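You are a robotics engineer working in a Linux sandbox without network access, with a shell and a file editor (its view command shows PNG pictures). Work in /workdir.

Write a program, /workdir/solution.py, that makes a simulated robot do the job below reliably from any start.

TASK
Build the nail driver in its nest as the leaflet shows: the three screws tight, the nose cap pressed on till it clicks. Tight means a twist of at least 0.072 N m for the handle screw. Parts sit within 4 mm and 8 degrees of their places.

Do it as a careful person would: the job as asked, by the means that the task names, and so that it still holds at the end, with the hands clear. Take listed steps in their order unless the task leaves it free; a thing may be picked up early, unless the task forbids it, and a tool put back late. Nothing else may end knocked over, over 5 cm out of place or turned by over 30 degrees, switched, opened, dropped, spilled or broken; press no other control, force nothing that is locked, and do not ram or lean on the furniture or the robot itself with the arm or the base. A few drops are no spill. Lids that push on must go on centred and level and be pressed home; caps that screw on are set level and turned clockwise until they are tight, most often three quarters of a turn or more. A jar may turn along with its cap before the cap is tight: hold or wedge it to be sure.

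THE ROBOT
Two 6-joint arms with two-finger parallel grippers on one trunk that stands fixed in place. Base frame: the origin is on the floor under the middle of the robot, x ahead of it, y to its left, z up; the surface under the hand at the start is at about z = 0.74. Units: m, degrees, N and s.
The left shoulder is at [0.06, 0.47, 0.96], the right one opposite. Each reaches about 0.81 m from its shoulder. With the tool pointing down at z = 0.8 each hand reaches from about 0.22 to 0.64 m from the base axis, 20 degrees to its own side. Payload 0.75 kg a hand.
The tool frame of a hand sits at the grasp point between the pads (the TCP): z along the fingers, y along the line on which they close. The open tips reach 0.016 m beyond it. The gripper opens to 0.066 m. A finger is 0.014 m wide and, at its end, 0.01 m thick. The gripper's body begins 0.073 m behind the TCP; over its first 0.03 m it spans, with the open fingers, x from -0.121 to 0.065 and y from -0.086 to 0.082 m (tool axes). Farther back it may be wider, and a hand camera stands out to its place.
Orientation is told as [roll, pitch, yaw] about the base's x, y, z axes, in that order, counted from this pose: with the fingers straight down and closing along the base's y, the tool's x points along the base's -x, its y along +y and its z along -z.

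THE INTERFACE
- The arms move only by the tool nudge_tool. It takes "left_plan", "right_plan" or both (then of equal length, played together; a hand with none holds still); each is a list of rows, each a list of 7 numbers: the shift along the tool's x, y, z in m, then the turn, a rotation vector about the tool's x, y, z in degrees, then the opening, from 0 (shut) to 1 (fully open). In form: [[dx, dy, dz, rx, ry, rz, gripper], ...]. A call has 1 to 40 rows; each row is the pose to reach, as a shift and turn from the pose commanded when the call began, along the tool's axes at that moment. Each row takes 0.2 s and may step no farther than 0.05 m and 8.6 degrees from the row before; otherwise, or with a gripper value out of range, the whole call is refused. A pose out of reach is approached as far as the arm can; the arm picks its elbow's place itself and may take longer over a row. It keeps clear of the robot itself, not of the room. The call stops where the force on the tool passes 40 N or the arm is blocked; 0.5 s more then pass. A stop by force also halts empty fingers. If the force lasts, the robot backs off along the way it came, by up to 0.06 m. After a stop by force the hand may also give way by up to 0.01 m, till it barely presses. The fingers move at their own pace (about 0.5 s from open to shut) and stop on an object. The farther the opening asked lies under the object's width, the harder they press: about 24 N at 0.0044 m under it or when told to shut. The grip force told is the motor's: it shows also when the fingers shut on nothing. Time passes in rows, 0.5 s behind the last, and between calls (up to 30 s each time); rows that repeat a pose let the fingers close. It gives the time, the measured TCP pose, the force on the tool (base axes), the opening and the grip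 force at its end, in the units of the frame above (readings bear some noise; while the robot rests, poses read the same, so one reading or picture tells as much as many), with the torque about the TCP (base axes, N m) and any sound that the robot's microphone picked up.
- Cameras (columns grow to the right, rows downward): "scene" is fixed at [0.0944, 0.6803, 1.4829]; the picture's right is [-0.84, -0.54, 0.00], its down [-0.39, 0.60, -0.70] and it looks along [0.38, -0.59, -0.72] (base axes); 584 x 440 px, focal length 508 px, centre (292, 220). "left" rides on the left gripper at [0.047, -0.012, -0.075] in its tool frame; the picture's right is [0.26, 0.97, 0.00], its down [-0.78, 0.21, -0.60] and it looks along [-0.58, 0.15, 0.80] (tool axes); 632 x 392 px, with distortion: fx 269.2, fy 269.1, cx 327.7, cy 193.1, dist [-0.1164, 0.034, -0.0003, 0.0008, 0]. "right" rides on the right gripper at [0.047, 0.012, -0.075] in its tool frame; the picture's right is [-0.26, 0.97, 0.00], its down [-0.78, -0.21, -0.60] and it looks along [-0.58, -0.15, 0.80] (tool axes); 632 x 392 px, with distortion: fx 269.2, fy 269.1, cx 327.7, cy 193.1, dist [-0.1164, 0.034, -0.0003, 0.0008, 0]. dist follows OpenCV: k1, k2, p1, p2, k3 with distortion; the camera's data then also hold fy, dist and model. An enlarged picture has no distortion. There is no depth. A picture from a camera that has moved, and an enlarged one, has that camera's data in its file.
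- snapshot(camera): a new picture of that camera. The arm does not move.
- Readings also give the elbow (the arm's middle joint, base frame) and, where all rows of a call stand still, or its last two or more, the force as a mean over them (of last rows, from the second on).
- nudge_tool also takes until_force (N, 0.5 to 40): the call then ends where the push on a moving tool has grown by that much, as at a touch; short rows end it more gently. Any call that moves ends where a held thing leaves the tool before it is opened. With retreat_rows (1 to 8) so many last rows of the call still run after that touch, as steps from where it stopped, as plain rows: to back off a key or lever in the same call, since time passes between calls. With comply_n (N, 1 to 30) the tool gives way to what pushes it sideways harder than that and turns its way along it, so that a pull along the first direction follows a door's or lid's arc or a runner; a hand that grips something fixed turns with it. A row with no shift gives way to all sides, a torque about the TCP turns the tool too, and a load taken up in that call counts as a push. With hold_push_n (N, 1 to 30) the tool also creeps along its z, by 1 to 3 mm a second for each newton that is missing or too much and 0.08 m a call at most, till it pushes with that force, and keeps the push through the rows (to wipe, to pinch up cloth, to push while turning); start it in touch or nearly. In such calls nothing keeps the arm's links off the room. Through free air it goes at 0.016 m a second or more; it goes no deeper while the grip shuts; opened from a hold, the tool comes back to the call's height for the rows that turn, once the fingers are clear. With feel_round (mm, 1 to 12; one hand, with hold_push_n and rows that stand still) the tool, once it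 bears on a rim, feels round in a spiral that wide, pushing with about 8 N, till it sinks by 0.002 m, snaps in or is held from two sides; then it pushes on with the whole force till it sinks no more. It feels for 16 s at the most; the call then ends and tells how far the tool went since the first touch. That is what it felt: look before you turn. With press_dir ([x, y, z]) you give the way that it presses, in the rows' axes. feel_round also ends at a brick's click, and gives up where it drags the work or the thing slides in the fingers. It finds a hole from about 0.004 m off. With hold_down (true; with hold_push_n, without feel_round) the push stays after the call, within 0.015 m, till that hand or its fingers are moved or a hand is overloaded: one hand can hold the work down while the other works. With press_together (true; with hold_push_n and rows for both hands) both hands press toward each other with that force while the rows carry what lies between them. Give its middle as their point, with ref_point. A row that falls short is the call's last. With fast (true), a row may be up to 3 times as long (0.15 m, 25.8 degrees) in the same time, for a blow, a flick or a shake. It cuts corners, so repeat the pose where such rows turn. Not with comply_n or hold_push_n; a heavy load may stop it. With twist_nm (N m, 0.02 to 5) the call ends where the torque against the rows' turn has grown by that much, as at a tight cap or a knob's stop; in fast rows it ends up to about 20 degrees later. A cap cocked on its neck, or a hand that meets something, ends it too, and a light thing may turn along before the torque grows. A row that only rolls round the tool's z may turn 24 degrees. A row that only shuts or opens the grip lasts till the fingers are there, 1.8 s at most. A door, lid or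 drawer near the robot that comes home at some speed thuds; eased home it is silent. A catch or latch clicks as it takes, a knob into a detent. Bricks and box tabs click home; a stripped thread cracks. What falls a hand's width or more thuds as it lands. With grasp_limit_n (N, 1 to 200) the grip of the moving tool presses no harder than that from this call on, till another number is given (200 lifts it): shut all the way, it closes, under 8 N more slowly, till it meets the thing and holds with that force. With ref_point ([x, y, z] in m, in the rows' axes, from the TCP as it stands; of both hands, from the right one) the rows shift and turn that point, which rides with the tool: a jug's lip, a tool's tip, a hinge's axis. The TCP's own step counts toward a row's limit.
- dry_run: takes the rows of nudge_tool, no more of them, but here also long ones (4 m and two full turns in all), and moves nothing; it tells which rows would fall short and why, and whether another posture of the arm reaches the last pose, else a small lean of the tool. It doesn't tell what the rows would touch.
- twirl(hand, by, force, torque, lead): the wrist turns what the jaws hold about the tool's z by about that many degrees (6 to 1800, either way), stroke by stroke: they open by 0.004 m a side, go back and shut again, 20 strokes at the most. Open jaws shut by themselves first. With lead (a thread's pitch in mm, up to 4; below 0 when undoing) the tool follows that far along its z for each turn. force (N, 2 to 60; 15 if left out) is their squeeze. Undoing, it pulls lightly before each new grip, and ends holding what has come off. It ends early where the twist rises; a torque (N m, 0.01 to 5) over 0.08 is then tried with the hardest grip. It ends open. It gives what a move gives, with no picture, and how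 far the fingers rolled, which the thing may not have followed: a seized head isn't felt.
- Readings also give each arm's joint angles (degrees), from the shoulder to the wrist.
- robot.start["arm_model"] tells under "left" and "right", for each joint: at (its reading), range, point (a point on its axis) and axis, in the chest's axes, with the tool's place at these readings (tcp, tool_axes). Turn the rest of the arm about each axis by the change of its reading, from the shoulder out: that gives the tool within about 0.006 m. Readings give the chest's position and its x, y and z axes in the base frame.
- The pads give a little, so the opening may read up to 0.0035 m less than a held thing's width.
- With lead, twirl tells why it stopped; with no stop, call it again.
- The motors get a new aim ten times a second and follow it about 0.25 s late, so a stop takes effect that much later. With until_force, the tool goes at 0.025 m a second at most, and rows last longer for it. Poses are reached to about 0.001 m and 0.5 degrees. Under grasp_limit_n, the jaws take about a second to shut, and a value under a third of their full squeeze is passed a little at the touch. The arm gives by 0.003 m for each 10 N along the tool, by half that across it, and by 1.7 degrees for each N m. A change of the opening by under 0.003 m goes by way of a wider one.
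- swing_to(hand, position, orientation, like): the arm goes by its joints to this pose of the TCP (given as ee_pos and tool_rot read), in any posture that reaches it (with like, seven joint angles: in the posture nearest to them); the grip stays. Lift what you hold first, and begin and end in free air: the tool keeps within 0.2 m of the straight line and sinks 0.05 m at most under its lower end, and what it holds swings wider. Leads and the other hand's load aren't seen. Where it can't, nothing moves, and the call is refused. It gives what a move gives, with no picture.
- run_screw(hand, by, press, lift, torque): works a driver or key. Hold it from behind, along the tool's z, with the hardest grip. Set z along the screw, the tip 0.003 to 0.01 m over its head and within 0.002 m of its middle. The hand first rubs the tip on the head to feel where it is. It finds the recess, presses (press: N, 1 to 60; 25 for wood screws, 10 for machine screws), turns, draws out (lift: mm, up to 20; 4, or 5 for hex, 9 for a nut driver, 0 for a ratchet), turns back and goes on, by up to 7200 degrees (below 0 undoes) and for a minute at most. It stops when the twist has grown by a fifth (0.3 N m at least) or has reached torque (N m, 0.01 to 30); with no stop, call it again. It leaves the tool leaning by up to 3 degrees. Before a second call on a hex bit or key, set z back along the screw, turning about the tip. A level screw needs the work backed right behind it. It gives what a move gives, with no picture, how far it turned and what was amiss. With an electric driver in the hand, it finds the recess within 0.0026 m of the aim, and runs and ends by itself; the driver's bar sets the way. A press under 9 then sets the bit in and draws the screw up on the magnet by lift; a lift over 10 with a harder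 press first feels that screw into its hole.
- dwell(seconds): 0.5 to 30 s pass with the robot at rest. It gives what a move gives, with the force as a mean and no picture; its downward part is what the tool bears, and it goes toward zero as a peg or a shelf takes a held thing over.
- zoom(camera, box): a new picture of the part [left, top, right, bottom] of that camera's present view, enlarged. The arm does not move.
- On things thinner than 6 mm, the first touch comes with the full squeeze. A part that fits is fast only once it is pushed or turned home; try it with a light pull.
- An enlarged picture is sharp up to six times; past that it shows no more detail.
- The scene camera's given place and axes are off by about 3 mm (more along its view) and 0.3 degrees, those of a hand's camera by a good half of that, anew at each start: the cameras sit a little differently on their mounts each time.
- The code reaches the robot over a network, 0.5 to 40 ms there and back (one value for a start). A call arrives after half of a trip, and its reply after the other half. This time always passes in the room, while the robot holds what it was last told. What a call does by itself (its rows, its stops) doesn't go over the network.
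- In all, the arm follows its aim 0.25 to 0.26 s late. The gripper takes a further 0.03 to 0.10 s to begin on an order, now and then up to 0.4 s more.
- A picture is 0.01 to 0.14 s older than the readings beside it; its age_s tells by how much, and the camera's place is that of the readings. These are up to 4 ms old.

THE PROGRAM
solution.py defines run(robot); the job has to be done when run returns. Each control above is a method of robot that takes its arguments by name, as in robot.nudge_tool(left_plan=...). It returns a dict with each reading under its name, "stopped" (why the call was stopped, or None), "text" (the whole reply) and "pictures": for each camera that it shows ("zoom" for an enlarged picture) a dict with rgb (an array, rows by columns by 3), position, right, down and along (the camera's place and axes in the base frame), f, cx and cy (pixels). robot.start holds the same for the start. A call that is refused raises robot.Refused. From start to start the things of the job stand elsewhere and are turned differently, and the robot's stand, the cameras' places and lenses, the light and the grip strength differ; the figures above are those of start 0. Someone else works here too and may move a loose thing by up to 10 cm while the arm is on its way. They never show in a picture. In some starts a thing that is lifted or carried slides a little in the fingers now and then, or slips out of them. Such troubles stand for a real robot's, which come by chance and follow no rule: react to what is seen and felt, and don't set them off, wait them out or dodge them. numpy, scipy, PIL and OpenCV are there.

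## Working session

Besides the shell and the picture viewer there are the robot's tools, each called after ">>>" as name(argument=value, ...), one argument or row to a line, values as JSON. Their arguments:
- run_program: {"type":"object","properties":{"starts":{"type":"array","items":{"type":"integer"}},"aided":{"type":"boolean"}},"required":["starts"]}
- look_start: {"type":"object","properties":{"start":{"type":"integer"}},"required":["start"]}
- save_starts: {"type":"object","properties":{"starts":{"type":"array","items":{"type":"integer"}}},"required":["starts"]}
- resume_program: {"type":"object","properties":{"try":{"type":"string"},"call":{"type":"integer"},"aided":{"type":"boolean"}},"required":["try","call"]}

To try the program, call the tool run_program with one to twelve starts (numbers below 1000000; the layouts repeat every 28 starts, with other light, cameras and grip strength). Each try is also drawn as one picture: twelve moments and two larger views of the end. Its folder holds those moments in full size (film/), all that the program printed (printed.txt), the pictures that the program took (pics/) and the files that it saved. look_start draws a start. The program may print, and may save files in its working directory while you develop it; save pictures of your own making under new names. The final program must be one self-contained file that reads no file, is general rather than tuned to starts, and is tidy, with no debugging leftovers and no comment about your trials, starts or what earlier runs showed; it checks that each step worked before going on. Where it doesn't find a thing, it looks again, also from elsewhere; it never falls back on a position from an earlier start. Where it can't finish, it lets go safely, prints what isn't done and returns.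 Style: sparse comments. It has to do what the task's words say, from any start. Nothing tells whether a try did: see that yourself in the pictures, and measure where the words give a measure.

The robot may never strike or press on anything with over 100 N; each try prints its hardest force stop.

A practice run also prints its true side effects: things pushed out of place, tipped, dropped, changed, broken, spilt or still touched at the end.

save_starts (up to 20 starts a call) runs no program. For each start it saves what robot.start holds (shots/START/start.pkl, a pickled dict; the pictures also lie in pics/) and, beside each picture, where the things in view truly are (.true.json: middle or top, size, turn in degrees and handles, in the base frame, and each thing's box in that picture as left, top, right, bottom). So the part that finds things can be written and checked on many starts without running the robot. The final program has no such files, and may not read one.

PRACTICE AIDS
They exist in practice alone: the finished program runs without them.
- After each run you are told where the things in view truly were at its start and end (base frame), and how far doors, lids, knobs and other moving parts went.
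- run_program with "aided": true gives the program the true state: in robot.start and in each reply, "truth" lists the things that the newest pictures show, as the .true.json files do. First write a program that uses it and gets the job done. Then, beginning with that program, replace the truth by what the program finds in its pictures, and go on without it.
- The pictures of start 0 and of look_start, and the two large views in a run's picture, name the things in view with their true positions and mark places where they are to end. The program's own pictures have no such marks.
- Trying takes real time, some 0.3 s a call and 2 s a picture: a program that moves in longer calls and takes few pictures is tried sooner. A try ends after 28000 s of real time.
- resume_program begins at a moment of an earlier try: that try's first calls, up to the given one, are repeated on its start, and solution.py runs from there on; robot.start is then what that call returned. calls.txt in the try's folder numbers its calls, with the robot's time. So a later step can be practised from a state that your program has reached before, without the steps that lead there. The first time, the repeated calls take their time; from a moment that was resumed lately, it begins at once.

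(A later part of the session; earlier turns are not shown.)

```bash
cd /workdir; cat src/d_arm.py src/e_parts.py
```

```text
# ---------------------------------------------------------------- arms

UPPER, FORE, HAND, SPAN = np.array([0.06, 0, 0.3]), 0.3, 0.2, 66.0
STRETCH = 0.598
LOWEST = np.array([-170, -100, 5, -170, 12, -170]) * DEG
HIGHEST = np.array([170, 69, 172, 170, 122, 170]) * DEG
GIVE = np.array([0.2, 0.4, 0.22, 1.4, 0.6, 3.3])
NOTICED = np.array([0.05, 0.06, 0.1, 0.15, 0.12, 0.25]) * DEG
DOWN = np.diag([-1.0, 1, -1])


TIP = np.array([2.9, 0, 17.15])


def fingers(width):
    solids = []
    for s in (-1, 1):
        def cut(z, xs, ys):
            return [(x, s * (width / 2 + y), z) for x in xs for y in ys]
        solids += [Solid(cut(TIP[2], (-2.06, 7.93), (0.1, 1.94)) + cut(-20, (-15, 15.5), (3.6, 17.9)), DARK),
                   Solid(cut(-19, (-15, 15.5), (3, 17.9)) + cut(-38, (-22, 22), (4, 24))
                         + cut(-47, (-26, 29), (5, 24)) + cut(-73, (-26, 29), (5, 24)))]
    return Shape(solids)


PALM = Shape([block((-22, 22), (-86, 86), (-103, -72)), block((20, 66), (-24, 24), (-94, -69)),
              Solid([(x, y, z) for x, z in ((-106, -94), (-121, -118), (-80, -142), (-30, -135), (-30, -85))
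                     for y in (-26, 26)]),
              block((-34, 34), (-34, 34), (-235, -100))])
FINGER_POINTS = np.vstack([s.cloud(step * MM) for s, step in zip(fingers(0).solids, (2, 6, 2, 6))])
PALM_POINTS = PALM.cloud(12)
HAND_POINTS = np.vstack([PALM.cloud(22), fingers(SPAN).cloud(15)])
FOREARM_POINTS = Shape([block((-30, 30), (-30, 30), (-200, 30))]).cloud(15)


class Lost(Failed):
    """A part is not where it was thought to be, or has left the fingers."""


class Arm:
    """One arm. Its joints sag and stick, so each command leads the wanted angles by a learned amount."""

    def __init__(self, robot, name):
        self.robot, self.name = robot, name
        self.side = s = 1 if name == 'right' else -1
        self.shoulder = np.array([0.06, -s * 0.47, 0.96])
        axes = np.array([[-s * .2562, .9666, 0], [-.7756, -s * .2058, -.5966], [-.5767, -s * .1527, .8025]])
        self.mount = frame(rot(rotvec(axes.T)), (0.0471, s * 0.0126, -0.075))
        self.offsets = np.zeros(6)
        self.learned = np.zeros((3, 6))
        self.opening, self.load = SPAN, 0.0
        self.held = self.hold = self.held_width = None
        self.aim = None
        self.read(robot.start)

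    def read(self, reply):
        self.angles = np.delete(reply[self.name + '_joint angles'], 2) * DEG
        self.width = reply[self.name + '_grip_width'] / MM
        return reply

    @property
    def joints(self):
        return self.angles + self.offsets

    @property
    def pose(self):
        return self.forward(self.joints)

    def links(self, q):
        waist = rot(Z * self.side * q[0])
        fore = waist @ rot(Y * (q[1] + q[2]))
        return waist @ rot(Y * q[1]), fore, fore @ rot(Z * self.side * q[3]) @ rot(Y * q[4]) @ rot(Z * self.side * q[5])

    def forward(self, q):
        upper, fore, tool = self.links(q)
        return frame(tool, self.shoulder + upper @ UPPER + FORE * fore[:, 2] + HAND * tool[:, 2])

    def forearm(self, T):
        return frame(self.links(self.inverse(T))[1], T[:3, 3] - HAND * T[:3, 2])

    def body(self, T):
        """Points on the hand, the forearm and what is held."""
        return np.vstack([apply(T, HAND_POINTS), apply(self.forearm(T), FOREARM_POINTS)]
                         + ([apply(T @ self.hold, self.held.points)] if self.held else []))

    def stretch(self, T):
        return norm(T[..., :3, 3] - HAND * T[..., :3, 2] - self.shoulder, axis=-1)

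    def inverse(self, T):
        """The joint angles for a pose, or for the nearest one within reach."""
        wrist = T[:3, 3] - HAND * T[:3, 2] - self.shoulder
        upper, bend = norm(UPPER), np.arctan2(UPPER[0], UPPER[2])
        elbow = np.arccos((min(norm(wrist), STRETCH + 0.003) ** 2 - upper ** 2 - FORE ** 2) / (2 * upper * FORE))
        lift = np.arccos(unit(wrist)[2]) - np.arctan2(FORE * np.sin(elbow), upper + FORE * np.cos(elbow)) - bend
        waist = np.arctan2(wrist[1], wrist[0])
        M = (rot(Z * waist) @ rot(Y * (lift + elbow + bend))).T @ T[:3, :3]
        return np.array([self.side * waist, lift, elbow + bend, self.side * np.arctan2(M[1, 2], M[0, 2]),
                         np.arccos(np.clip(M[2, 2], -1, 1)), self.side * np.arctan2(M[2, 1], -M[2, 0])])

    def reaches(self, T, margin=0):
        if not 0.16 < self.stretch(T) < STRETCH:
            return False
        q = self.inverse(T) - self.offsets
        return bool((np.minimum(q - LOWEST, HIGHEST - q) > margin * DEG * np.array([1, 0.2, 1, 1, 1, 1])).all())

    def strain(self, T):
        """How awkward tool poses are; infinite out of reach."""
        stretch, lean = self.stretch(T), np.arccos(np.clip(-T[..., 2, 2], -1, 1)) / DEG
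        cost = (lean / 30) ** 2 + (np.maximum(stretch - 0.55, 0) / 0.04) ** 2
        return np.where((stretch < STRETCH - 0.005) & (lean < 75), cost, np.inf)

    def lead(self, q, way, force=np.zeros(3)):
        """How far the command must lie beyond the joints to move them this way (0: to stay) against a force."""
        upper, fore, tool = self.links(q)
        axes = np.array([self.side * Z, upper[:, 1], upper[:, 1], self.side * fore[:, 2],
                         fore @ rot(Z * self.side * q[3]) @ Y, self.side * tool[:, 2]])
        levers = HAND * tool[:, 2] + np.outer([1, 1, 1, 0, 0, 0], FORE * fore[:, 2])
        levers[:2] += upper @ UPPER
        torque = np.sum(axes * np.cross(levers, force + self.load * Z), axis=1)
        out = np.sin(q[1] + 0.2) - 0.7
        sag = np.r_[0, -1.42 - 1.1 * out, -0.25, 0.5 * axes[3:] @ np.cross(tool[:, 2], Z)]
        friction = np.array([0.16, 1.2 + 0.6 * out, 0.5, 0.17, 0.3, 0.3])
        return (sag + way * friction + GIVE * torque) * DEG + self.learned[np.int32(way), np.arange(6)]

    def settle(self):
        """Makes the commanded pose known, without moving."""
        self.aim = self.angles + self.lead(self.joints, np.zeros(6))
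        T = self.forward(self.aim)
        self.read(self.robot.swing_to(
            hand=self.name, position=T[:3, 3].tolist(),
            orientation=Rotation.from_matrix(T[:3, :3] @ DOWN).as_euler('xyz', degrees=True).tolist()))

    def play(self, aims, **options):
        """Sends commanded joint angles, as rows short enough for the robot."""
        steps, last = [], self.aim
        for q in aims:
            d = untwist(inv(self.forward(last)) @ self.forward(q))
            n = int(max(norm(d[:3]) / 0.045, norm(d[3:]) / (7.8 * DEG))) + 1
            steps += [last + (q - last) * (k + 1) / n for k in range(n)]
            last = q
        for first in range(0, len(steps), 40):
            back = inv(self.forward(self.aim))
            rows = [untwist(back @ self.forward(q)) for q in steps[first:first + 40]]
            plan = [[*d[:3], *d[3:] / DEG, self.opening / SPAN] for d in rows]
            reply = self.read(self.robot.nudge_tool(**{self.name + '_plan': plan}, **options))
            self.aim = steps[first:first + 40][-1]
            if reply['stopped'] or 'out of reach' in reply['text'] or 'would meet' in reply['text']:
                log('STOP', reply['stopped'], reply['text'][-400:])
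                self.settle()
                break
        if self.held and self.width < self.held_width - 3:
            part, self.held, self.load = self.held, None, 0.0
            raise Lost(part)
        return reply

    def follow(self, path, force=None, seconds=0.4, free=True):
        """Moves along a list of joint angles, ends with a push if asked, and rests with the joints unstrained."""
        aims, way, anchor = [], np.zeros(6), self.joints
        for q in path:
            moved = abs(q - anchor) > NOTICED
            way = np.where(moved, np.sign(q - anchor), way)
            if not aims:
                aims.append(anchor + self.lead(anchor, way))
            anchor = np.where(moved, q, anchor)
            aims.append(q + self.lead(q, way))
        if force is not None:
            aims += [q + self.lead(q, way, force * t) for t in (0.25, 0.5, 0.75, 1)]
        aims += aims[-1:] * round(seconds / 0.2) + [q + self.lead(q, np.zeros(6))]
        reply = self.play(np.array(aims) - self.offsets)
        if free and force is None and not reply['stopped']:
            miss = np.clip(q - self.joints, -0.5 * DEG, 0.5 * DEG) * abs(way)
            self.learned[np.int32(way), np.arange(6)] += 0.25 * miss
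            self.learned[0] = self.learned[1:].mean(axis=0)
        return reply

    def straight(self, goal, step=0.012, start=None):
        start = self.pose if start is None else start
        move, spin = goal[:3, 3] - start[:3, 3], rotvec(goal[:3, :3] @ start[:3, :3].T)
        n = int(max(norm(move) / step, norm(spin) / (5 * DEG))) + 1
        return [self.inverse(frame(rot(spin * t) @ start[:3, :3], start[:3, 3] + move * t))
                for t in np.arange(1, n + 1) / n]

    def sweep(self, goal, start=None):
        """A path by the joints, with the hand's height changing evenly."""
        start = self.pose if start is None else start
        a, b = self.inverse(start), self.inverse(goal)
        n = int(max(norm(goal[:3, 3] - start[:3, 3]) / 0.03, abs(b - a).max() / (6 * DEG))) + 1
        path = []
        for t in np.arange(1, n + 1) / n:
            T = self.forward(a + (b - a) * t)
            T[2, 3] = max(T[2, 3], start[2, 3] + (goal[2, 3] - start[2, 3]) * t)
            path.append(self.inverse(T))
        return path

    def miss(self, goal):
        """How far, in mm, the fingertips or the held part's leading point are from where this pose puts them."""
        point = apply(self.hold, self.held.lead) if self.held else TIP * MM
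        return (apply(goal, point) - apply(self.pose, point)) / MM

    def go(self, goal, within=None, step=0.012, free=True):
        """Goes straight to a pose; with `within` (mm), corrects until it is that near."""
        self.follow(self.straight(goal, step), free=free)
        for _ in range(4 if within else 0):
            if norm(self.miss(goal) * (1, 1, 0.6)) < within:
                break
            self.follow(self.straight(goal))

    def grip(self, opening, **options):
        self.opening = float(np.clip(opening, 0, SPAN))
        return self.play([self.aim] * 3, **options)

    def take(self, part, hold):
        self.held, self.hold, self.held_width, self.load = part, hold, self.width, part.weight

    def let_go(self, gap):
        self.held, self.load = None, 0.0
        self.grip(self.held_width + 2 + gap)

    def picture(self, box):
        return self.robot.zoom(camera=self.name, box=[int(v) for v in box])['pictures']['zoom']

# ---------------------------------------------------------------- the things
# The nest's frame: x from the handle's rear to its nose, z up from the plate, the grip toward -y.

HALF = 17
HOLES = [(9.3, -6), (132.1, -28), (25.3, -93.8)]
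PEGS = [(9.3, 10), (117, -28)]
PINS = [(-5.4, 0), (30, 25.4), (120, 25.4), (155.4, 14.5), (155.4, -14.5), (85, -25.4), (3.6, -86), (46.4, -86)]
BOLTS = [(85, -105.5), (186.4, -105.5), (186.4, -51.5)]
POCKETS = [(41.1, 61.8), (66, 74.7), (79, 105.7), (109.8, 132.1), (136.3, 143)]
NEST = Shape([block((-17, 202.7), (-121.9, 36.1), (-1.2, -0.9), GREY), block((186.5, 199), (-15.5, 15.5), (0, 13))]
             + [lathe([(0, 4.8), (7, 4.8), (11.3, 2.9)], DARK, Z, (x, y, 0)) for x, y in PINS]
             + [lathe([(0, 7), (4, 7)], None, Z, (x, y, 0)) for x, y in BOLTS], surfaces=1)
BOARD = Shape([block((-120, 120), (-56, 56), (0, 8), ANY)]
              + [block((x - 5, x + 5), (14, 41), (8, 18)) for x in (-100, -24)]
              + [block((x - a, x + a), (y - b, y + b), (8, 10.4)) for x, y, a, b in (
                  (-83, -32, 22, 10), (-4, -32, 18, 10), (51, -32, 7, 11), (96, -32, 6, 8), (87, 27.5, 17, 11))], surfaces=1)
SOCKETS = [(-48, 0), (-8, 0), (32, 0)]
STAND = Shape([block((-74.7, 74.7), (-24, 24), (0, 21), ANY)], [Rim(circle((*at, 21.5), 3), look=DARK) for at in SOCKETS])
RACK = Shape([block((-38, 38), (-34.5, 126.5), (-6, 60), ANY),
              lathe([(86, 12), (169, 15), (175, 14), (183, 10)], GOLD, Z, (0, 90, 0))])
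LEAFLET = Shape([Solid([(x, y, z) for x, z in ((-1, 0), (154, 280), (200, 0)) for y in (-210, 210)])],
                [Rim([(45, 210, 85), (0, 210, 5), (0, -210, 5), (45, -210, 85)], (-.87, 0, .5), GREY, False)])


def shell(height, bevels):
    return [slab(xs, ys, (0, height), radii, bevels, RED) for xs, ys, radii in (
        ((0, 149.7), (-19.9, 19.9), (5.5, 4.5, 4.5, 5.5)), ((9, 41), (-104.7, 0), (7.3, 7.3, 0, 0)),
        ((109.7, 140.7), (-36.8, 0), (6.2, 6.2, 0, 0)))]


def pegged_half():
    sides = [[(18.2, 0), (18.2, 11.2), (32.9, 11.2), (32.9, 9.2), (41.1, 9.2)]]
    sides += [[(a, 9.2), (a, 16.8), (b, 16.8), (b, 9.2)] for a, b in POCKETS]
    lines = [np.array(line)[::-s] * (1, s) for line in sides for s in (1, -1)]
    slot = np.array([(41, 10.4), (37.9, 10.4), (37.9, 16.8), (29.1, 16.8), (29.1, 4.8), (12, 4.8)])
    lines.append(np.vstack([slot, slot[::-1] * (1, -1)]) + (0, -39.9))
    lines.append([(12.2, -83.6), (37.9, -83.6), (37.9, -59.9), (12.2, -59.9), (12.2, -83.6)])
    rims = [Rim(level(line, HALF), look=DARK, closed=False) for line in lines]
    rims += [Rim(circle((*at, HALF), 2.7), look=DARK) for at in HOLES]
    pegs = [lathe([(HALF, 2.4), (HALF + 5, 2)], None, Z, (*at, 0)) for at in PEGS]
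    return Shape(shell(HALF, (3, 0)) + pegs, rims, [block(xs, (-16.8, 16.8), (0, 7)) for xs in POCKETS])


CLOSED = Shape(shell(2 * HALF, (3, 3)), [Rim(circle((*at, 2 * HALF), 3.1), look=DARK) for at in HOLES])
BIT = Shape([lathe([(0, 0.7), (9, 2.8)], ANY, Z), lathe([(9, 3.1), (45, 3.1)], ANY, Z)])


def rod(look, *steps):
    """A turned part from (start, end, radius) steps."""
    return Shape([lathe([(a, r - 0.7), (a + 0.7, r), (b - 0.7, r), (b, r - 0.7)], look) for a, b, r in steps])


def spring(length, radius, pitch):
    return Shape([lathe([(-length / 2, radius), (length / 2, radius)], STEEL)], grain=pitch)


Grasp = namedtuple('Grasp', 'pose width cost')


def pinches(at, across, width, depth, cost=0.0, leans=range(-45, 46, 5)):
    """Grasps round a point, with the fingers' lowest corner `depth` mm below it."""
    grasps = []
    for y, lean in itertools.product((across, -across), leans):
        R = rot(y * lean * DEG) @ np.c_[np.cross(Z, y), y, -Z]
        slope = -R[2, 0]
        along = np.clip(7 * slope, -3.5, 3.5)
        p = at - R @ (TIP + along * X) - Z * (depth - slope * (5 * np.sign(slope) - along))
        grasps.append(Grasp(frame(R, p * MM), width, cost))
    return grasps


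class Thing:
    """Something on the table; its pose is None while unknown."""

    def __init__(self, name, shape):
        self.name, self.shape, self.pose = name, shape, None
        self.relief = None, []

    @property
    def middle(self):
        return apply(self.pose, self.shape.middle)


class Part(Thing):
    """A loose part. It belongs at `home`, gets there by `route` (mm along the nest and up) and may fall `drop` mm.

    It looks alike when turned about `axis`, if it has one.
    """

    def __init__(self, name, shape, home, grasps, route, drop=1.0, axis=None, weight=0.0, cradle=None):
        super().__init__(name, shape)
        self.home, self.grasps, self.route, self.drop = shift(*home), grasps, route, drop
        self.axis, self.weight, self.cradle = axis, weight, cradle
        self.spins = self.plays = np.array([np.eye(4)] if axis is None else [turn(axis, a) for a in range(0, 360, 5)])
        self.points, self.lead = shape.cloud(6), shape.middle
        self.fitted, self.cradled = False, cradle is not None
        self.look = next((s.look for s in shape.solids if s.look), DARK)
        self.rests = [(np.eye(4), range(0, 360, 12))]


def make_parts():
    def half(name, shape, z, route):
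        grasps = pinches((58, 0, HALF), Y, 40, 10) + pinches((70, 0, HALF), Y, 40, 10, 0.1)
        grasps += pinches((98, 0, HALF), Y, 40, 10, 0.8) + pinches((25, -66, HALF), X, 32, 10, 0.8)
        grasps += pinches((125, -8.5, HALF), Y, 57, 10, 3) + pinches((25, -98, HALF), X, 32, 10, 3)
        return Part(name, shape, (0, 0, z), grasps, route, weight=0.7)

    def round_part(name, shape, home, width, holds, route, drop, cradle, weight=0.0):
        grasps = sum((pinches((x, 0, 0), Y, width, depth, cost) for x, depth, cost in holds), [])
        return Part(name, shape, (*home, HALF), grasps, route, drop, X, weight, shift(*cradle))

    drilled = Shape(shell(HALF, (0, 3)), [Rim(circle((*at, HALF), 3.1), look=DARK) for at in HOLES])
    buffer = Shape([lathe([(-7, 9.8), (-5.8, 11), (5.8, 11), (7, 9.8)], GREY)])
    button = Shape([slab((-12, -5.5), (-15.7, 15.7), (-7, 7), [0.8] * 4, (0.5, 0.5), BLACK),
                    slab((-8, 11.3), (-9.8, 9.8), (-7, 7), [0.8] * 4, (0.5, 0.5), BLACK)])
    screw = Shape([lathe([(-25, 2), (-24.5, 2.5), (0, 2.5)], ANY, Z), lathe([(0, 4.5), (2, 4.5), (4, 3.6)], ANY, Z)],
                  [Rim(circle((0, 0, 4), 2.9))])
    cross = np.vstack([apply(turn(Z, a), [(5.1, -1.2, 220), (5.1, 1.2, 220), (1.2, 1.2, 220)]) for a in (0, 90, 180, 270)])
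    pads = [Rim([(s * 20.5, s * y, z) for y, z in ((-13, 120.5), (13, 120.5), (13, 186), (-13, 186))], s * X, (.3, -.8, .2))
            for s in (1, -1)]
    driver = Shape([slab((-20.5, 20.5), (-20.5, 20.5), (110, 220), [5.3] * 4, (4, 5.4), GREEN),
                    block((-3.6, 3.6), (-30.5, -10), (97.3, 104.3), RED), lathe([(86, 12), (110, 15)], None, Z),
                    lathe([(0, 1), (9, 3.1), (86, 3.1)], None, Z)], [Rim(cross, look=LIGHT), *pads])
    screw_grasps = pinches((0, 0, 1), Y, 9, 4, 0, range(-45, 1, 5))
    parts = [
        half('pegged half', pegged_half(), 0, [(0, 14), (0, 5), (0, -1)]),
        round_part('tube', rod(GREY, (-67.5, 24, 8.5), (-55.7, -50.1, 12.9), (0, 67.5, 6.8)), (192.5, 0), 17,
               [(-18, 5, 0), (-12, 5, 0.1), (0, 5, 0.5), (14, 5, 1)], [(0, 14), (0, 0)], 2, (-37.5, 27.5, 22), 1.3),
        round_part('buffer', buffer, (25.5, 0), 22, [(0, 2, 0)], [(2, 13), (2, 7), (-1, 7), (-0.5, 2)], 6.5, (51, -32, 19)),
        round_part('ram', rod(GOLD, (-26.5, 17.4, 8.75), (0, 26.5, 3.8)), (97, 0), 17.5,
               [(-4, 4.5, 0), (-4, 2.5, 0.3), (-9, 3, 0.6), (1, 3, 0.6)], [(-5, 12), (-5, 0), (2, 0)], 6, (-78, -32, 17), 0.9),
        round_part('ram spring', spring(35, 8.6, 5.2), (51.7, 0), 18,
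               [(0, 4.5, 0), (0, 2.5, 0.3), (-4, 3, 0.5), (4, 3, 0.5)], [(0, 21), (0, 13), (0, 0)], 6, (-4, -32, 17)),
        round_part('button spring', spring(15.5, 4.4, 2.7), (20.8, -39.9), 9, [(0, 1, 0)], [(2, 10), (2, 3.5)], 5, (96, -32, 12.5)),
        Part('button', button, (42.8, -39.9, HALF),
             pinches((5, 0, 7), Y, 20, 6) + pinches((3, 0, 7), Y, 20, 5, 0.2) + pinches((-9, 0, 7), Y, 32, 5, 0.6),
             [(4, 15), (4, 9), (0, 9), (0, 0)], 2),
        half('drilled half', drilled, HALF, [(0, 16), (0, 8), (0, 2), (0, -1)]),
        *[Part('screw', screw, (*at, 2 * HALF), screw_grasps, [(0, 28), (0, 21.5), (0, 11)], 12, Z) for at in HOLES],
        round_part('cap', rod(GREY, (-17, 17, 11)), (258, 0), 22, [(4, 5, 0)], [], 1, (87, 27.5, 19)),
        Part('driver', driver, (0, 0, 0), pinches((0, 0, 142), Y, 41, 4, 0, (60, 65, 70)), [], weight=2.5),
    ]
    parts[-1].plays, parts[-1].lead = parts[-3].spins, np.zeros(3)
    for part in parts:
        if part.name == 'screw':
            part.lead = -25 * MM * Z
            part.rests = [(np.eye(4), [0]), (turn(Y, 85.5), range(0, 360, 20))]
    return parts
```

```bash
cd /workdir; cat src/f_bench.py src/g_survey.py
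```

```text
# ---------------------------------------------------------------- the bench

MAP_CORNER, MAP_SIZE = np.array([0.0, -0.8]), np.array([1000, 1600])
WIDENINGS = 1, 3, 21
SIGHT = unit(np.array([-0.4, 0, 0.92]))
Shot = namedtuple('Shot', 'arm angles width picture')


def raised(T, mm, way=Z):
    return frame(p=way * mm * MM) @ T


def unsure(view, pose, move, tilt):
    """The covariance of a pose, as it seems from a camera whose own is known to so many mm and degrees."""
    return carried(inv(view.pose) @ pose, spread(move, tilt))


def loose(shape, pose, move, spin):
    """The covariance of the pose of a thing that may have slid by so many mm and turned by so many degrees."""
    return carried(frame(p=-apply(pose, shape.middle)) @ pose, spread([move, move, 0.2], [0.2, 0.2, spin]))


def turned(shape, pose, angles):
    middle = apply(pose, shape.middle)
    return [flat(*middle, a * DEG) @ frame(p=-middle) @ pose for a in angles]


def rested(shape, pose, seen):
    """The pose, slid and turned about the upright to where the shape was seen."""
    a, b = apply(pose, shape.middle), apply(seen, shape.middle)
    return flat(b[0], b[1], a[2], heading(seen @ inv(pose))) @ frame(p=-a) @ pose


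def relief(thing):
    """The thing's heights on a grid of 1 mm: the grid's window, and the heights in it at each widening."""
    if thing.relief[0] is not thing.pose:
        corners = (apply(thing.pose, thing.shape.corners)[:, :2] - MAP_CORNER) / MM
        low = np.clip(np.int32(corners.min(axis=0)) - 11, 0, MAP_SIZE - 1)
        high = np.clip(np.int32(corners.max(axis=0)) + 13, 1, MAP_SIZE)
        window = slice(low[0], high[0]), slice(low[1], high[1])
        xy = np.moveaxis(np.mgrid[window], 0, -1) * MM + MAP_CORNER
        heights = np.max([s.top(thing.pose, xy) for s in thing.shape.solids], axis=0)
        for hollow in thing.shape.hollows:
            floor = hollow.top(thing.pose, xy)
            heights = np.where(floor > 0, floor, heights)
        thing.relief = thing.pose, (window, [cv2.dilate(np.float32(heights), np.ones((n, n))) for n in WIDENINGS])
    return thing.relief[1]


class Terrain:
    """How high things stand over the table, as they are and widened for safety."""

    def __init__(self, things, floor):
        self.floor = floor
        self.exact, self.near, self.wide = maps = np.full((3, *MAP_SIZE), TABLE, np.float32)
        maps[:, :150, 570:1030] = 1.4
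        for (rows, columns), heights in (relief(t) for t in things if t.pose is not None):
            maps[:, rows, columns] = np.maximum(maps[:, rows, columns], heights)

    @staticmethod
    def at(heights, P):
        cells = np.clip(np.int32((P[..., :2] - MAP_CORNER) / MM + 0.5), 0, MAP_SIZE - 1)
        return heights[cells[..., 0], cells[..., 1]]

    def sunk(self, heights, T, points):
        """How many mm the points must rise to be clear."""
        P = apply(T, points)
        return (self.at(heights, P) - P[:, 2]).max() / MM

    def finger_lift(self, T, width, heights=None):
        points = FINGER_POINTS + np.sign(FINGER_POINTS[:, 1:2]) * Y * width / 2 * MM
        return self.sunk(self.near if heights is None else heights, T, points)

    def body_lift(self, arm, T):
        return max(self.sunk(self.wide, T, PALM_POINTS) + 3, self.sunk(self.wide, arm.forearm(T), FOREARM_POINTS) + 10)

    def flight_lift(self, arm, T):
        """How far the hand, with what it holds, must rise to move about freely."""
        lifts = [self.body_lift(arm, T) + 8, self.finger_lift(T, arm.opening if arm.held is None else arm.width, self.wide) + 12,
                 (self.floor - apply(T, TIP * MM)[2]) / MM + 8]
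        if arm.held:
            lifts += [self.sunk(self.wide, T @ arm.hold, arm.held.points) + 12,
                      (self.floor - apply(T @ arm.hold, arm.held.points)[:, 2].min()) / MM + 4]
        return max(lifts)


class Bench:
    """Both arms and all that is known of the table."""

    def __init__(self, robot):
        self.robot = robot
        self.arms = self.left, self.right = Arm(robot, 'left'), Arm(robot, 'right')
        self.nest, self.board, self.stand = Thing('nest', NEST), Thing('board', BOARD), Thing('screw stand', STAND)
        self.rack, self.leaflet = Thing('screwdriver block', RACK), Thing('leaflet', LEAFLET)
        self.parts = make_parts()
        self.things = [self.nest, self.board, self.stand, self.rack, self.leaflet, *self.parts]
        self.shots, self.sightings = [], []
        self.active, self.watcher, self.floor, self.edge = None, None, 1.01, 0.0
        self.random = np.random.default_rng(0)

    def part(self, name):
        return next(t for t in self.things if t.name == name)

    def terrain(self, *without):
        return Terrain([t for t in self.things if t not in without], self.floor)

    def on_table(self, xy):
        """Whether places lie on this station's part of the table."""
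        if self.nest.pose is None:
            return xy[..., 0] > self.edge
        return (xy[..., 0] > self.edge + 0.006) & (abs(xy[..., 1] - self.nest.middle[1] + 0.035) < 0.47)

    def other(self, arm):
        return self.left if arm is self.right else self.right

    def way(self, arm, goal):
        """A path up, over and down to a pose, no higher than it must be."""
        terrain, start = self.terrain(), arm.pose
        ups = np.maximum([terrain.flight_lift(arm, T) for T in (start, goal)], 0)
        for _ in range(12):
            a, b = raised(start, ups[0]), raised(goal, ups[1])
            path = arm.sweep(b, a)
            lifts = [terrain.flight_lift(arm, arm.forward(q)) for q in path]
            if max(lifts) < 2:
                break
            worst = arm.forward(path[np.argmax(lifts)])[2, 3] + max(lifts) * MM
            ups = np.maximum(ups, (worst - np.array([start[2, 3], goal[2, 3]])) / MM + 2)
        else:
            raise Failed('no free way for the %s arm' % arm.name)
        if ups[0] > 2:
            path = arm.straight(a, 0.025) + [arm.inverse(a)] + path
        if ups[1] > 2:
            path += path[-1:] * 2 + arm.straight(goal, 0.02, b)
        return path

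    def travel(self, arm, goal):
        if self.active not in (None, arm):
            self.park(self.active)
        self.active = arm
        arm.follow(self.way(arm, goal))

    def park(self, arm):
        self.active = arm
        self.travel(arm, frame(DOWN, (0.3, -arm.side * 0.5, 1.1)))
        self.active = None

    def outlooks(self, arm, point, distance, count, lean):
        """Hand poses, drawn at random, from which the camera looks at a point."""
        leans = Rotation.from_rotvec(self.random.normal(size=(count, 3)) * (lean, lean, 0))
        turns = Rotation.from_rotvec(np.outer(self.random.uniform(-np.pi, np.pi, count), Z))
        poses = np.tile(np.eye(4), (count, 1, 1))
        poses[:, :3, :3] = R = (leans * turns).as_matrix() @ DOWN
        poses[:, :3, 3] = point - R @ (SIGHT * distance + arm.mount[:3, 3])
        return poses, R @ SIGHT, arm.strain(poses) - np.sum(R * arm.pose[:3, :3], axis=(1, 2)) / 4

    def vantage(self, arm, point, distance, choice=400):
        """A free pose from which the hand's camera looks down at a point; less choice gives more variety."""
        terrain = self.terrain()
        for _ in range(12):
            poses, sights, cost = self.outlooks(arm, point, distance, choice, 0.35)
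            for k in np.argsort(cost + 20 * sights[:, 2])[:np.isfinite(cost).sum()]:
                if arm.reaches(poses[k], 12) and terrain.flight_lift(arm, poses[k]) < 0:
                    return poses[k]
            distance *= 1.05
        return None

    def side_path(self, worker, points, tools):
        """A path for the free hand to where it sees the points from the side, with the worker at these poses."""
        arm, terrain, point = self.other(worker), self.terrain(), points.mean(axis=0)
        taken = cKDTree(np.vstack([worker.body(T) for T in tools]))
        own = unit(point - (tools[0] @ worker.mount)[:3, 3])
        blockers = [(shape, inv(tools[0])) for shape in (PALM, fingers(worker.width))]
        blockers += [(t.shape, inv(t.pose)) for t in self.things if t.pose is not None]
        draws = [(d, *self.outlooks(arm, point, d, 500, 0.55)) for d in (0.18, 0.21, 0.25, 0.3)]
        poses = np.vstack([draw[1] for draw in draws])
        cost = np.concatenate([strain / 3 + 4 * (sights @ own) ** 2 + ((sights[:, 2] + 0.5) / 0.2) ** 2 + 20 * d
                               for d, _, sights, strain in draws])

        def apart(T):
            return taken.query(arm.body(T), distance_upper_bound=0.04)[0].min() > 0.035

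        for T in poses[np.argsort(cost)[:min(np.isfinite(cost).sum(), 400)]]:
            eye = apply(T, arm.mount[:3, 3])
            if (arm.reaches(T, 10) and apart(T) and terrain.flight_lift(arm, T) < 0
                    and not any(shape.hides(apply(back, eye), apply(back, points), MM).any() for shape, back in blockers)):
                path = self.way(arm, T)
                if all(apart(arm.forward(q)) for q in path):
                    return path
        return None

    @contextmanager
    def watching(self, worker, points, tools):
        """Has the free hand watch the points for a while."""
        arm, path = self.other(worker), self.side_path(worker, points, tools)
        home, arm.opening = arm.joints, SPAN
        if path:
            arm.follow(path)
            self.watcher = arm
        try:
            yield
        finally:
            if path:
                self.watcher = None
                arm.follow(path[::-1] + [home])

    def shot(self, arm, points=None, margin=20):
        """A picture from a hand, enlarged round the points (with a margin in mm) if any are given."""
        camera = arm.pose @ arm.mount
        box = np.array([130, 0, 530, 248])
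        if points is not None:
            P = apply(inv(camera), points)
            depth = max(np.median(P[:, 2]), 0.06)
            uv = P[:, :2] / np.maximum(P[:, 2:], 0.02)
            r2 = np.minimum(np.sum(uv ** 2, axis=1, keepdims=True), 2)
            uv = np.clip(269 * uv * (1 - 0.116 * r2 + 0.034 * r2 ** 2) + (328, 193), 0, (632, 392))
            share = ((np.ptp(uv, axis=0) + 2 * margin * MM * 269 / depth) / (632, 392)).max()
            half = np.array([316, 196]) * np.clip(max(share, 0.05 / depth), 0.17, 0.9)
            middle = np.clip((uv.min(axis=0) + uv.max(axis=0)) / 2, half, (632, 392) - half)
            box = np.r_[middle - half, middle + half]
        return Shot(arm, arm.angles, arm.width, arm.picture(box))

    def view(self, arm, points, margin):
        return self.recall(self.shot(arm, points, margin))

    def recall(self, shot):
        """The view that a shot gives, with all that is known by now."""
        arm = shot.arm
        hand = arm.forward(shot.angles + arm.offsets)
        blockers = [(fingers(shot.width), hand)] + [(t.shape, t.pose) for t in self.things if t.pose is not None]
        blockers += [(a.held.shape, a.pose @ a.hold) for a in self.arms if a.held]
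        if arm is self.watcher:
            worker = self.other(arm)
            blockers += [(fingers(worker.width), worker.pose), (PALM, worker.pose)]
        return View(shot.picture, hand @ arm.mount, blockers)

    def find_fingers(self, arm, shots):
        """Corrects the camera's place on the hand by the open fingers, which alone stay sharp in the mean of the shots."""
        shots = [shot for shot in shots if shot.arm is arm]
        mean = np.uint8(np.mean([shot.picture['rgb'] for shot in shots], axis=0))
        view, shape = View({**shots[0].picture, 'rgb': mean}, arm.mount), fingers(np.median([shot.width for shot in shots]))
        cov = carried(inv(arm.mount), spread([2, 2, 4], 0.17))
        fits = [view.fit(shape, np.eye(4), cov, 6, view.search(shape, [shift(z=z)], 30)[1]) for z in range(-9, 10, 3)]
        T, _, share = max(fits, key=lambda fit: fit[2])
        log('fingers', arm.name, np.array([f[2] for f in fits]), untwist(T)[:3] / MM)
        if share > 0.6:
            arm.mount = inv(T) @ arm.mount

    def sight_nest(self, shot):
        """Looks for the nest in a shot, and calibrates on it if it shows well."""
        view, pose = self.recall(shot), self.nest.pose
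        known = sum(s[0] is shot.arm for s in self.sightings)
        cov = unsure(view, pose, 10, 3)
        seen = view.track(NEST, turned(NEST, pose, range(-12, 13, 6) if known < 3 else [0]), cov, 50 if known < 3 else 20)[0]
        seen, cov, share = view.fit(NEST, pose, cov, 4, seen)
        if share > 0.75:
            seen = inv(view.pose) @ seen
            weight = inv(np.linalg.cholesky(2 * cov + carried(seen, spread(0.6, 0.12))))
            self.sightings.append((shot.arm, shot.angles, seen, weight))
            self.calibrate()

    def calibrate(self):
        """Fits the joints' offsets and the nest's place to all sightings."""
        def place(x):
            return flat(*x[12:14], TABLE + PLATE, x[14])

        def misses(x):
            out = [x[:12] / np.tile([1.5, 1, 1, 3, 2, 4], 2) / DEG]
            for arm, angles, seen, weight in self.sightings:
                offsets = x[:6] if arm is self.left else x[6:12]
                miss = weight @ untwist(inv(arm.forward(angles + offsets) @ arm.mount @ seen) @ place(x))
                out.append(miss / (1 + miss @ miss / 30) ** 0.25)
            return np.concatenate(out)

        start = np.r_[self.left.offsets, self.right.offsets, self.nest.pose[:2, 3], heading(self.nest.pose)]
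        x = least_squares(misses, start, x_scale=0.01, ftol=1e-3).x
        self.left.offsets, self.right.offsets, self.nest.pose = x[:6], x[6:12], place(x)

# ---------------------------------------------------------------- finding things

CELL = 0.002
GRID = np.moveaxis(np.mgrid[0.16:0.86:CELL, -0.58:0.52:CELL], 0, -1)
ROUND = range(0, 360, 12)


def placed(shape, xy, z, attitude=np.eye(4)):
    """The pose that stands a shape, in this attitude, on level z with its middle over xy."""
    low = apply(attitude, shape.corners)[:, 2].min()
    return frame(p=np.r_[xy - apply(attitude, shape.middle)[:2], z - low]) @ attitude


def joined(*members):
    """One shape from (shape, pose) pairs."""
    return Shape([Solid(apply(T, s.corners) / MM, s.look)
                  for shape, T in members for s in shape.solids])


class Survey:
    """Pictures taken from high up, laid over one another."""

    def __init__(self, bench, shots):
        self.bench = bench
        self.views = [bench.recall(shot) for shot in shots]
        self.masks = [view.clear() for view in self.views]

    def mosaic(self, z, images):
        """The mean of one image for each view, as they lie on the level z."""
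        total, count = 0, 0.5
        for view, mask, image in zip(self.views, self.masks, images):
            back = inv(view.pose)
            plane = np.c_[back[:3, 1] * CELL, back[:3, 0] * CELL, apply(back, [*GRID[0, 0], z])]
            H = np.vstack([view.f * plane[:2] + np.outer(view.centre, plane[2]), plane[2]])
            laid = cv2.warpPerspective(cv2.blur(np.dstack([image * mask, mask]), (2, 2)), H, GRID.shape[1::-1],
                                       flags=cv2.WARP_INVERSE_MAP + cv2.INTER_LINEAR)
            laid *= (GRID @ back[2, :2] + back[2, 2] * z + back[2, 3] > 0)[..., None]
            total, count = total + laid[..., 0], count + laid[..., 1]
        return total / count

    def tinted(self, look, enough):
        """For each view, how much more than the table it shows a colour."""
        images = []
        for view, mask in zip(self.views, self.masks):
            tint = np.log(view.soft) @ np.float32(look)
            uv = np.int32(view.project(level(GRID[60:-70:4, ::4].reshape(-1, 2), TABLE)))
            u, v = uv[((uv >= 0) & (uv < view.size)).all(axis=1)].T
            table = (mask * (1 - self.plate(view)))[v, u] > 0
            tint -= np.median(tint[v, u][table]) if table.sum() > 10 else np.inf
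            images.append(np.float32(np.clip(tint / enough, -0.3, 1)))
        return images

    def plate(self, view):
        nest = self.bench.nest.pose
        return view.covered([] if nest is None else [(NEST.solids[0], inv(view.pose) @ nest)])

    def specks(self):
        """For each view, where something small is greyer than the wood round it, or unlike the nest's plate."""
        images, band = [], np.ones((11, 11))
        for view, grey in zip(self.views, self.tinted(GREY, 0.35)):
            wide = 2 * int(0.011 * view.f / (view.pose[2, 3] - TABLE)) + 1
            odd = np.log(view.soft / (cv2.medianBlur(view.rgb, wide) + np.float32(10)))
            on_wood = np.minimum(odd @ np.float32(GREY) / 0.35, grey) * (1 - cv2.dilate(self.plate(view), band))
            images.append(np.clip(on_wood + 2 * norm(odd, axis=2) * cv2.erode(self.plate(view), band) - 0.15, 0, 1))
        return images

    def spots(self, images, heights, size, count):
        """The places where a patch about `size` mm wide, at these heights over the table, stands out most."""
        mosaic, sigma = np.mean([self.mosaic(TABLE + h * MM, images) for h in heights], axis=0), size * MM / CELL / 3
        n = 2 * int(size) + 9
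        mosaic -= np.maximum(*[cv2.morphologyEx(mosaic, cv2.MORPH_OPEN, np.ones(line)) for line in ((1, n), (n, 1))])
        merit = cv2.GaussianBlur(mosaic, (0, 0), sigma) - 0.9 * cv2.GaussianBlur(mosaic, (0, 0), 2.5 * sigma)
        peaks = (merit > 0.01) & (merit == cv2.dilate(merit, np.ones((2 * int(sigma) + 5,) * 2))) & self.bench.on_table(GRID)
        order = np.argsort(-merit[peaks])[:count]
        self.merits = merit[peaks][order]
        return GRID[peaks][order]

    def best_views(self, shape, pose, count):
        """The views that show most of the shape, the nearer ones first."""
        seen = np.array([v.sees(shape, pose) for v in self.views])
        far = np.array([norm(v.pose[:3, 3] - apply(pose, shape.middle)) for v in self.views])
        return [k for k in np.argsort(far - seen)[:count] if seen[k] > 0.3]

    def examine(self, shape, poses, reach, doubt=(1, 0.2)):
        """Tries the poses in the views that show them best; gives how well the shape shows, and where."""
        views, best = [self.views[k] for k in self.best_views(shape, poses[0], 4)], (0, None)
        for lead in views[:2]:
            pixels = reach * MM * lead.f / norm(lead.pose[:3, 3] - apply(poses[0], shape.middle))
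            pose, start = lead.search(shape, poses, pixels)
            seen = lead.fit(shape, pose, loose(shape, pose, reach, 8), max(5, pixels / 8), start)[0]
            pose, shares, places = rested(shape, pose, seen), [], []
            for view in views:
                cov = loose(shape, pose, 2, 2) + unsure(view, pose, *doubt)
                seen, _, share = view.track(shape, [pose], cov, 4 * doubt[0])
                shares.append(share * min(1, 2 * view.sees(shape, pose)))
                places.append(untwist(inv(pose) @ seen))
            score = sum(sorted(shares)[-3:]) / max(2.5, len(shares[:3]))
            if score > best[0]:
                best = score, rested(shape, pose, pose @ twist(np.average(places, 0, np.array(shares) ** 4 + 1e-9)))
            if score > 0.8:
                break
        return best

    def best(self, shape, groups, reach, enough=0.6, **options):
        """The pose at which the shape shows best among these groups of poses; None if it shows at none."""
        found = enough, None
        for poses in groups:
            found = max(found, self.examine(shape, poses, reach, **options), key=lambda f: f[0])
            if found[0] > 0.8:
                break
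        self.score = found[0]
        return found[1]

    def table_edge(self):
        floor = np.median(self.mosaic(TABLE, self.tinted(GREY, 0.4)), axis=1) > 0.4
        return GRID[np.argmin(floor), 0, 0]

    def find_nest(self):
        spots = self.spots(self.tinted(GREY, 0.5), [6], 170, 5)
        poses = (placed(NEST, xy, TABLE + 0.005, turn(Z, -90)) for xy in spots)
        pose = self.best(NEST, (turned(NEST, T, range(-12, 13, 6)) for T in poses), 80, 0.7, doubt=(10, 3))
        return None if pose is None else flat(*pose[:2, 3], TABLE + PLATE, heading(pose))

    def find_leaflet(self):
        white = (self.mosaic(TABLE, self.tinted(GREY, 0.5)) > 0.5) & (GRID[..., 0] > self.bench.nest.middle[0] + 0.1)
        _, labels, stats, _ = cv2.connectedComponentsWithStats(cv2.morphologyEx(np.uint8(white), cv2.MORPH_OPEN, np.ones((3, 3))))
        groups = []
        for label in 1 + np.argsort(-stats[1:, cv2.CC_STAT_AREA])[:2]:
            points = GRID[labels == label]
            y = np.mean(np.percentile(points[:, 1], (3, 97)))
            x = points[abs(points[:, 1] - y) < 0.03, 0].min(initial=1)
            groups.append([flat(x, y, TABLE, a * DEG) for a in range(-24, 25, 3)])
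        return self.best(LEAFLET, groups, 90, 0.5)

    def find_driver(self):
        """The electric screwdriver, as it stands in its block."""
        shape = joined((self.bench.part('driver').shape, np.eye(4)), (RACK, np.eye(4)))
        spots = self.spots(self.tinted(GREEN, 0.6), [130, 170, 210], 42, 3)
        return self.best(shape, ([flat(*xy, TABLE + 0.006, a * DEG) for a in range(0, 360, 8)] for xy in spots), 25, 0.5)

    def find_board(self):
        """The board, by the parts that still lie in their cradles."""
        parts = [p for p in self.bench.parts if p.cradle is not None and p.cradled]
        shape = joined((Shape(BOARD.solids[:1]), np.eye(4)), *[(p.shape, p.cradle) for p in parts])
        anchor = max(parts, key=lambda p: p.name == 'ram')
        spots = self.spots(self.tinted(anchor.look, 0.6), [17], 20, 8)
        back = frame(p=-anchor.cradle[:3, 3] * (1, 1, 0))
        return self.best(shape, ([flat(*xy, TABLE, a * DEG) @ back for a in range(0, 360, 8)] for xy in spots), 20, 0.45)

    def find_stand(self):
        spots = self.spots(self.tinted((.8, .4, -.6), 0.4), [21], 60, 6)
        return self.best(STAND, (turned(STAND, placed(STAND, xy, TABLE), range(0, 360, 8)) for xy in spots), 60, 0.6)

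    def candidates(self, part, count):
        """Where a loose part may be, in any way that it can rest: groups of poses, the likeliest first."""
        terrain, groups = self.bench.terrain(part), []
        images = self.specks() if part.look is ANY else self.tinted(part.look, 0.6)
        for attitude, angles in part.rests:
            *sides, height = np.ptp(apply(attitude, part.shape.corners), axis=0) / MM
            heights = [0.45 * height, 0.7 * height, height] if height > 25 else [0.7 * height]
            for xy, merit in zip(self.spots(images, heights, 0.8 * np.sqrt(np.prod(sides)), count), self.merits):
                ground = terrain.at(terrain.exact, xy)
                ground = ground if ground < TABLE + 0.009 else TABLE
                groups.append((merit, turned(part.shape, placed(part.shape, xy, ground, attitude), angles)))
        groups.sort(key=lambda g: -g[0])
        self.merits = [g[0] for g in groups]
        return [poses for _, poses in groups]

    def find_part(self, part):
        return self.best(part.shape, self.candidates(part, 5), 8 + 0.25 * np.ptp(part.shape.corners) / MM, 0.6)
```

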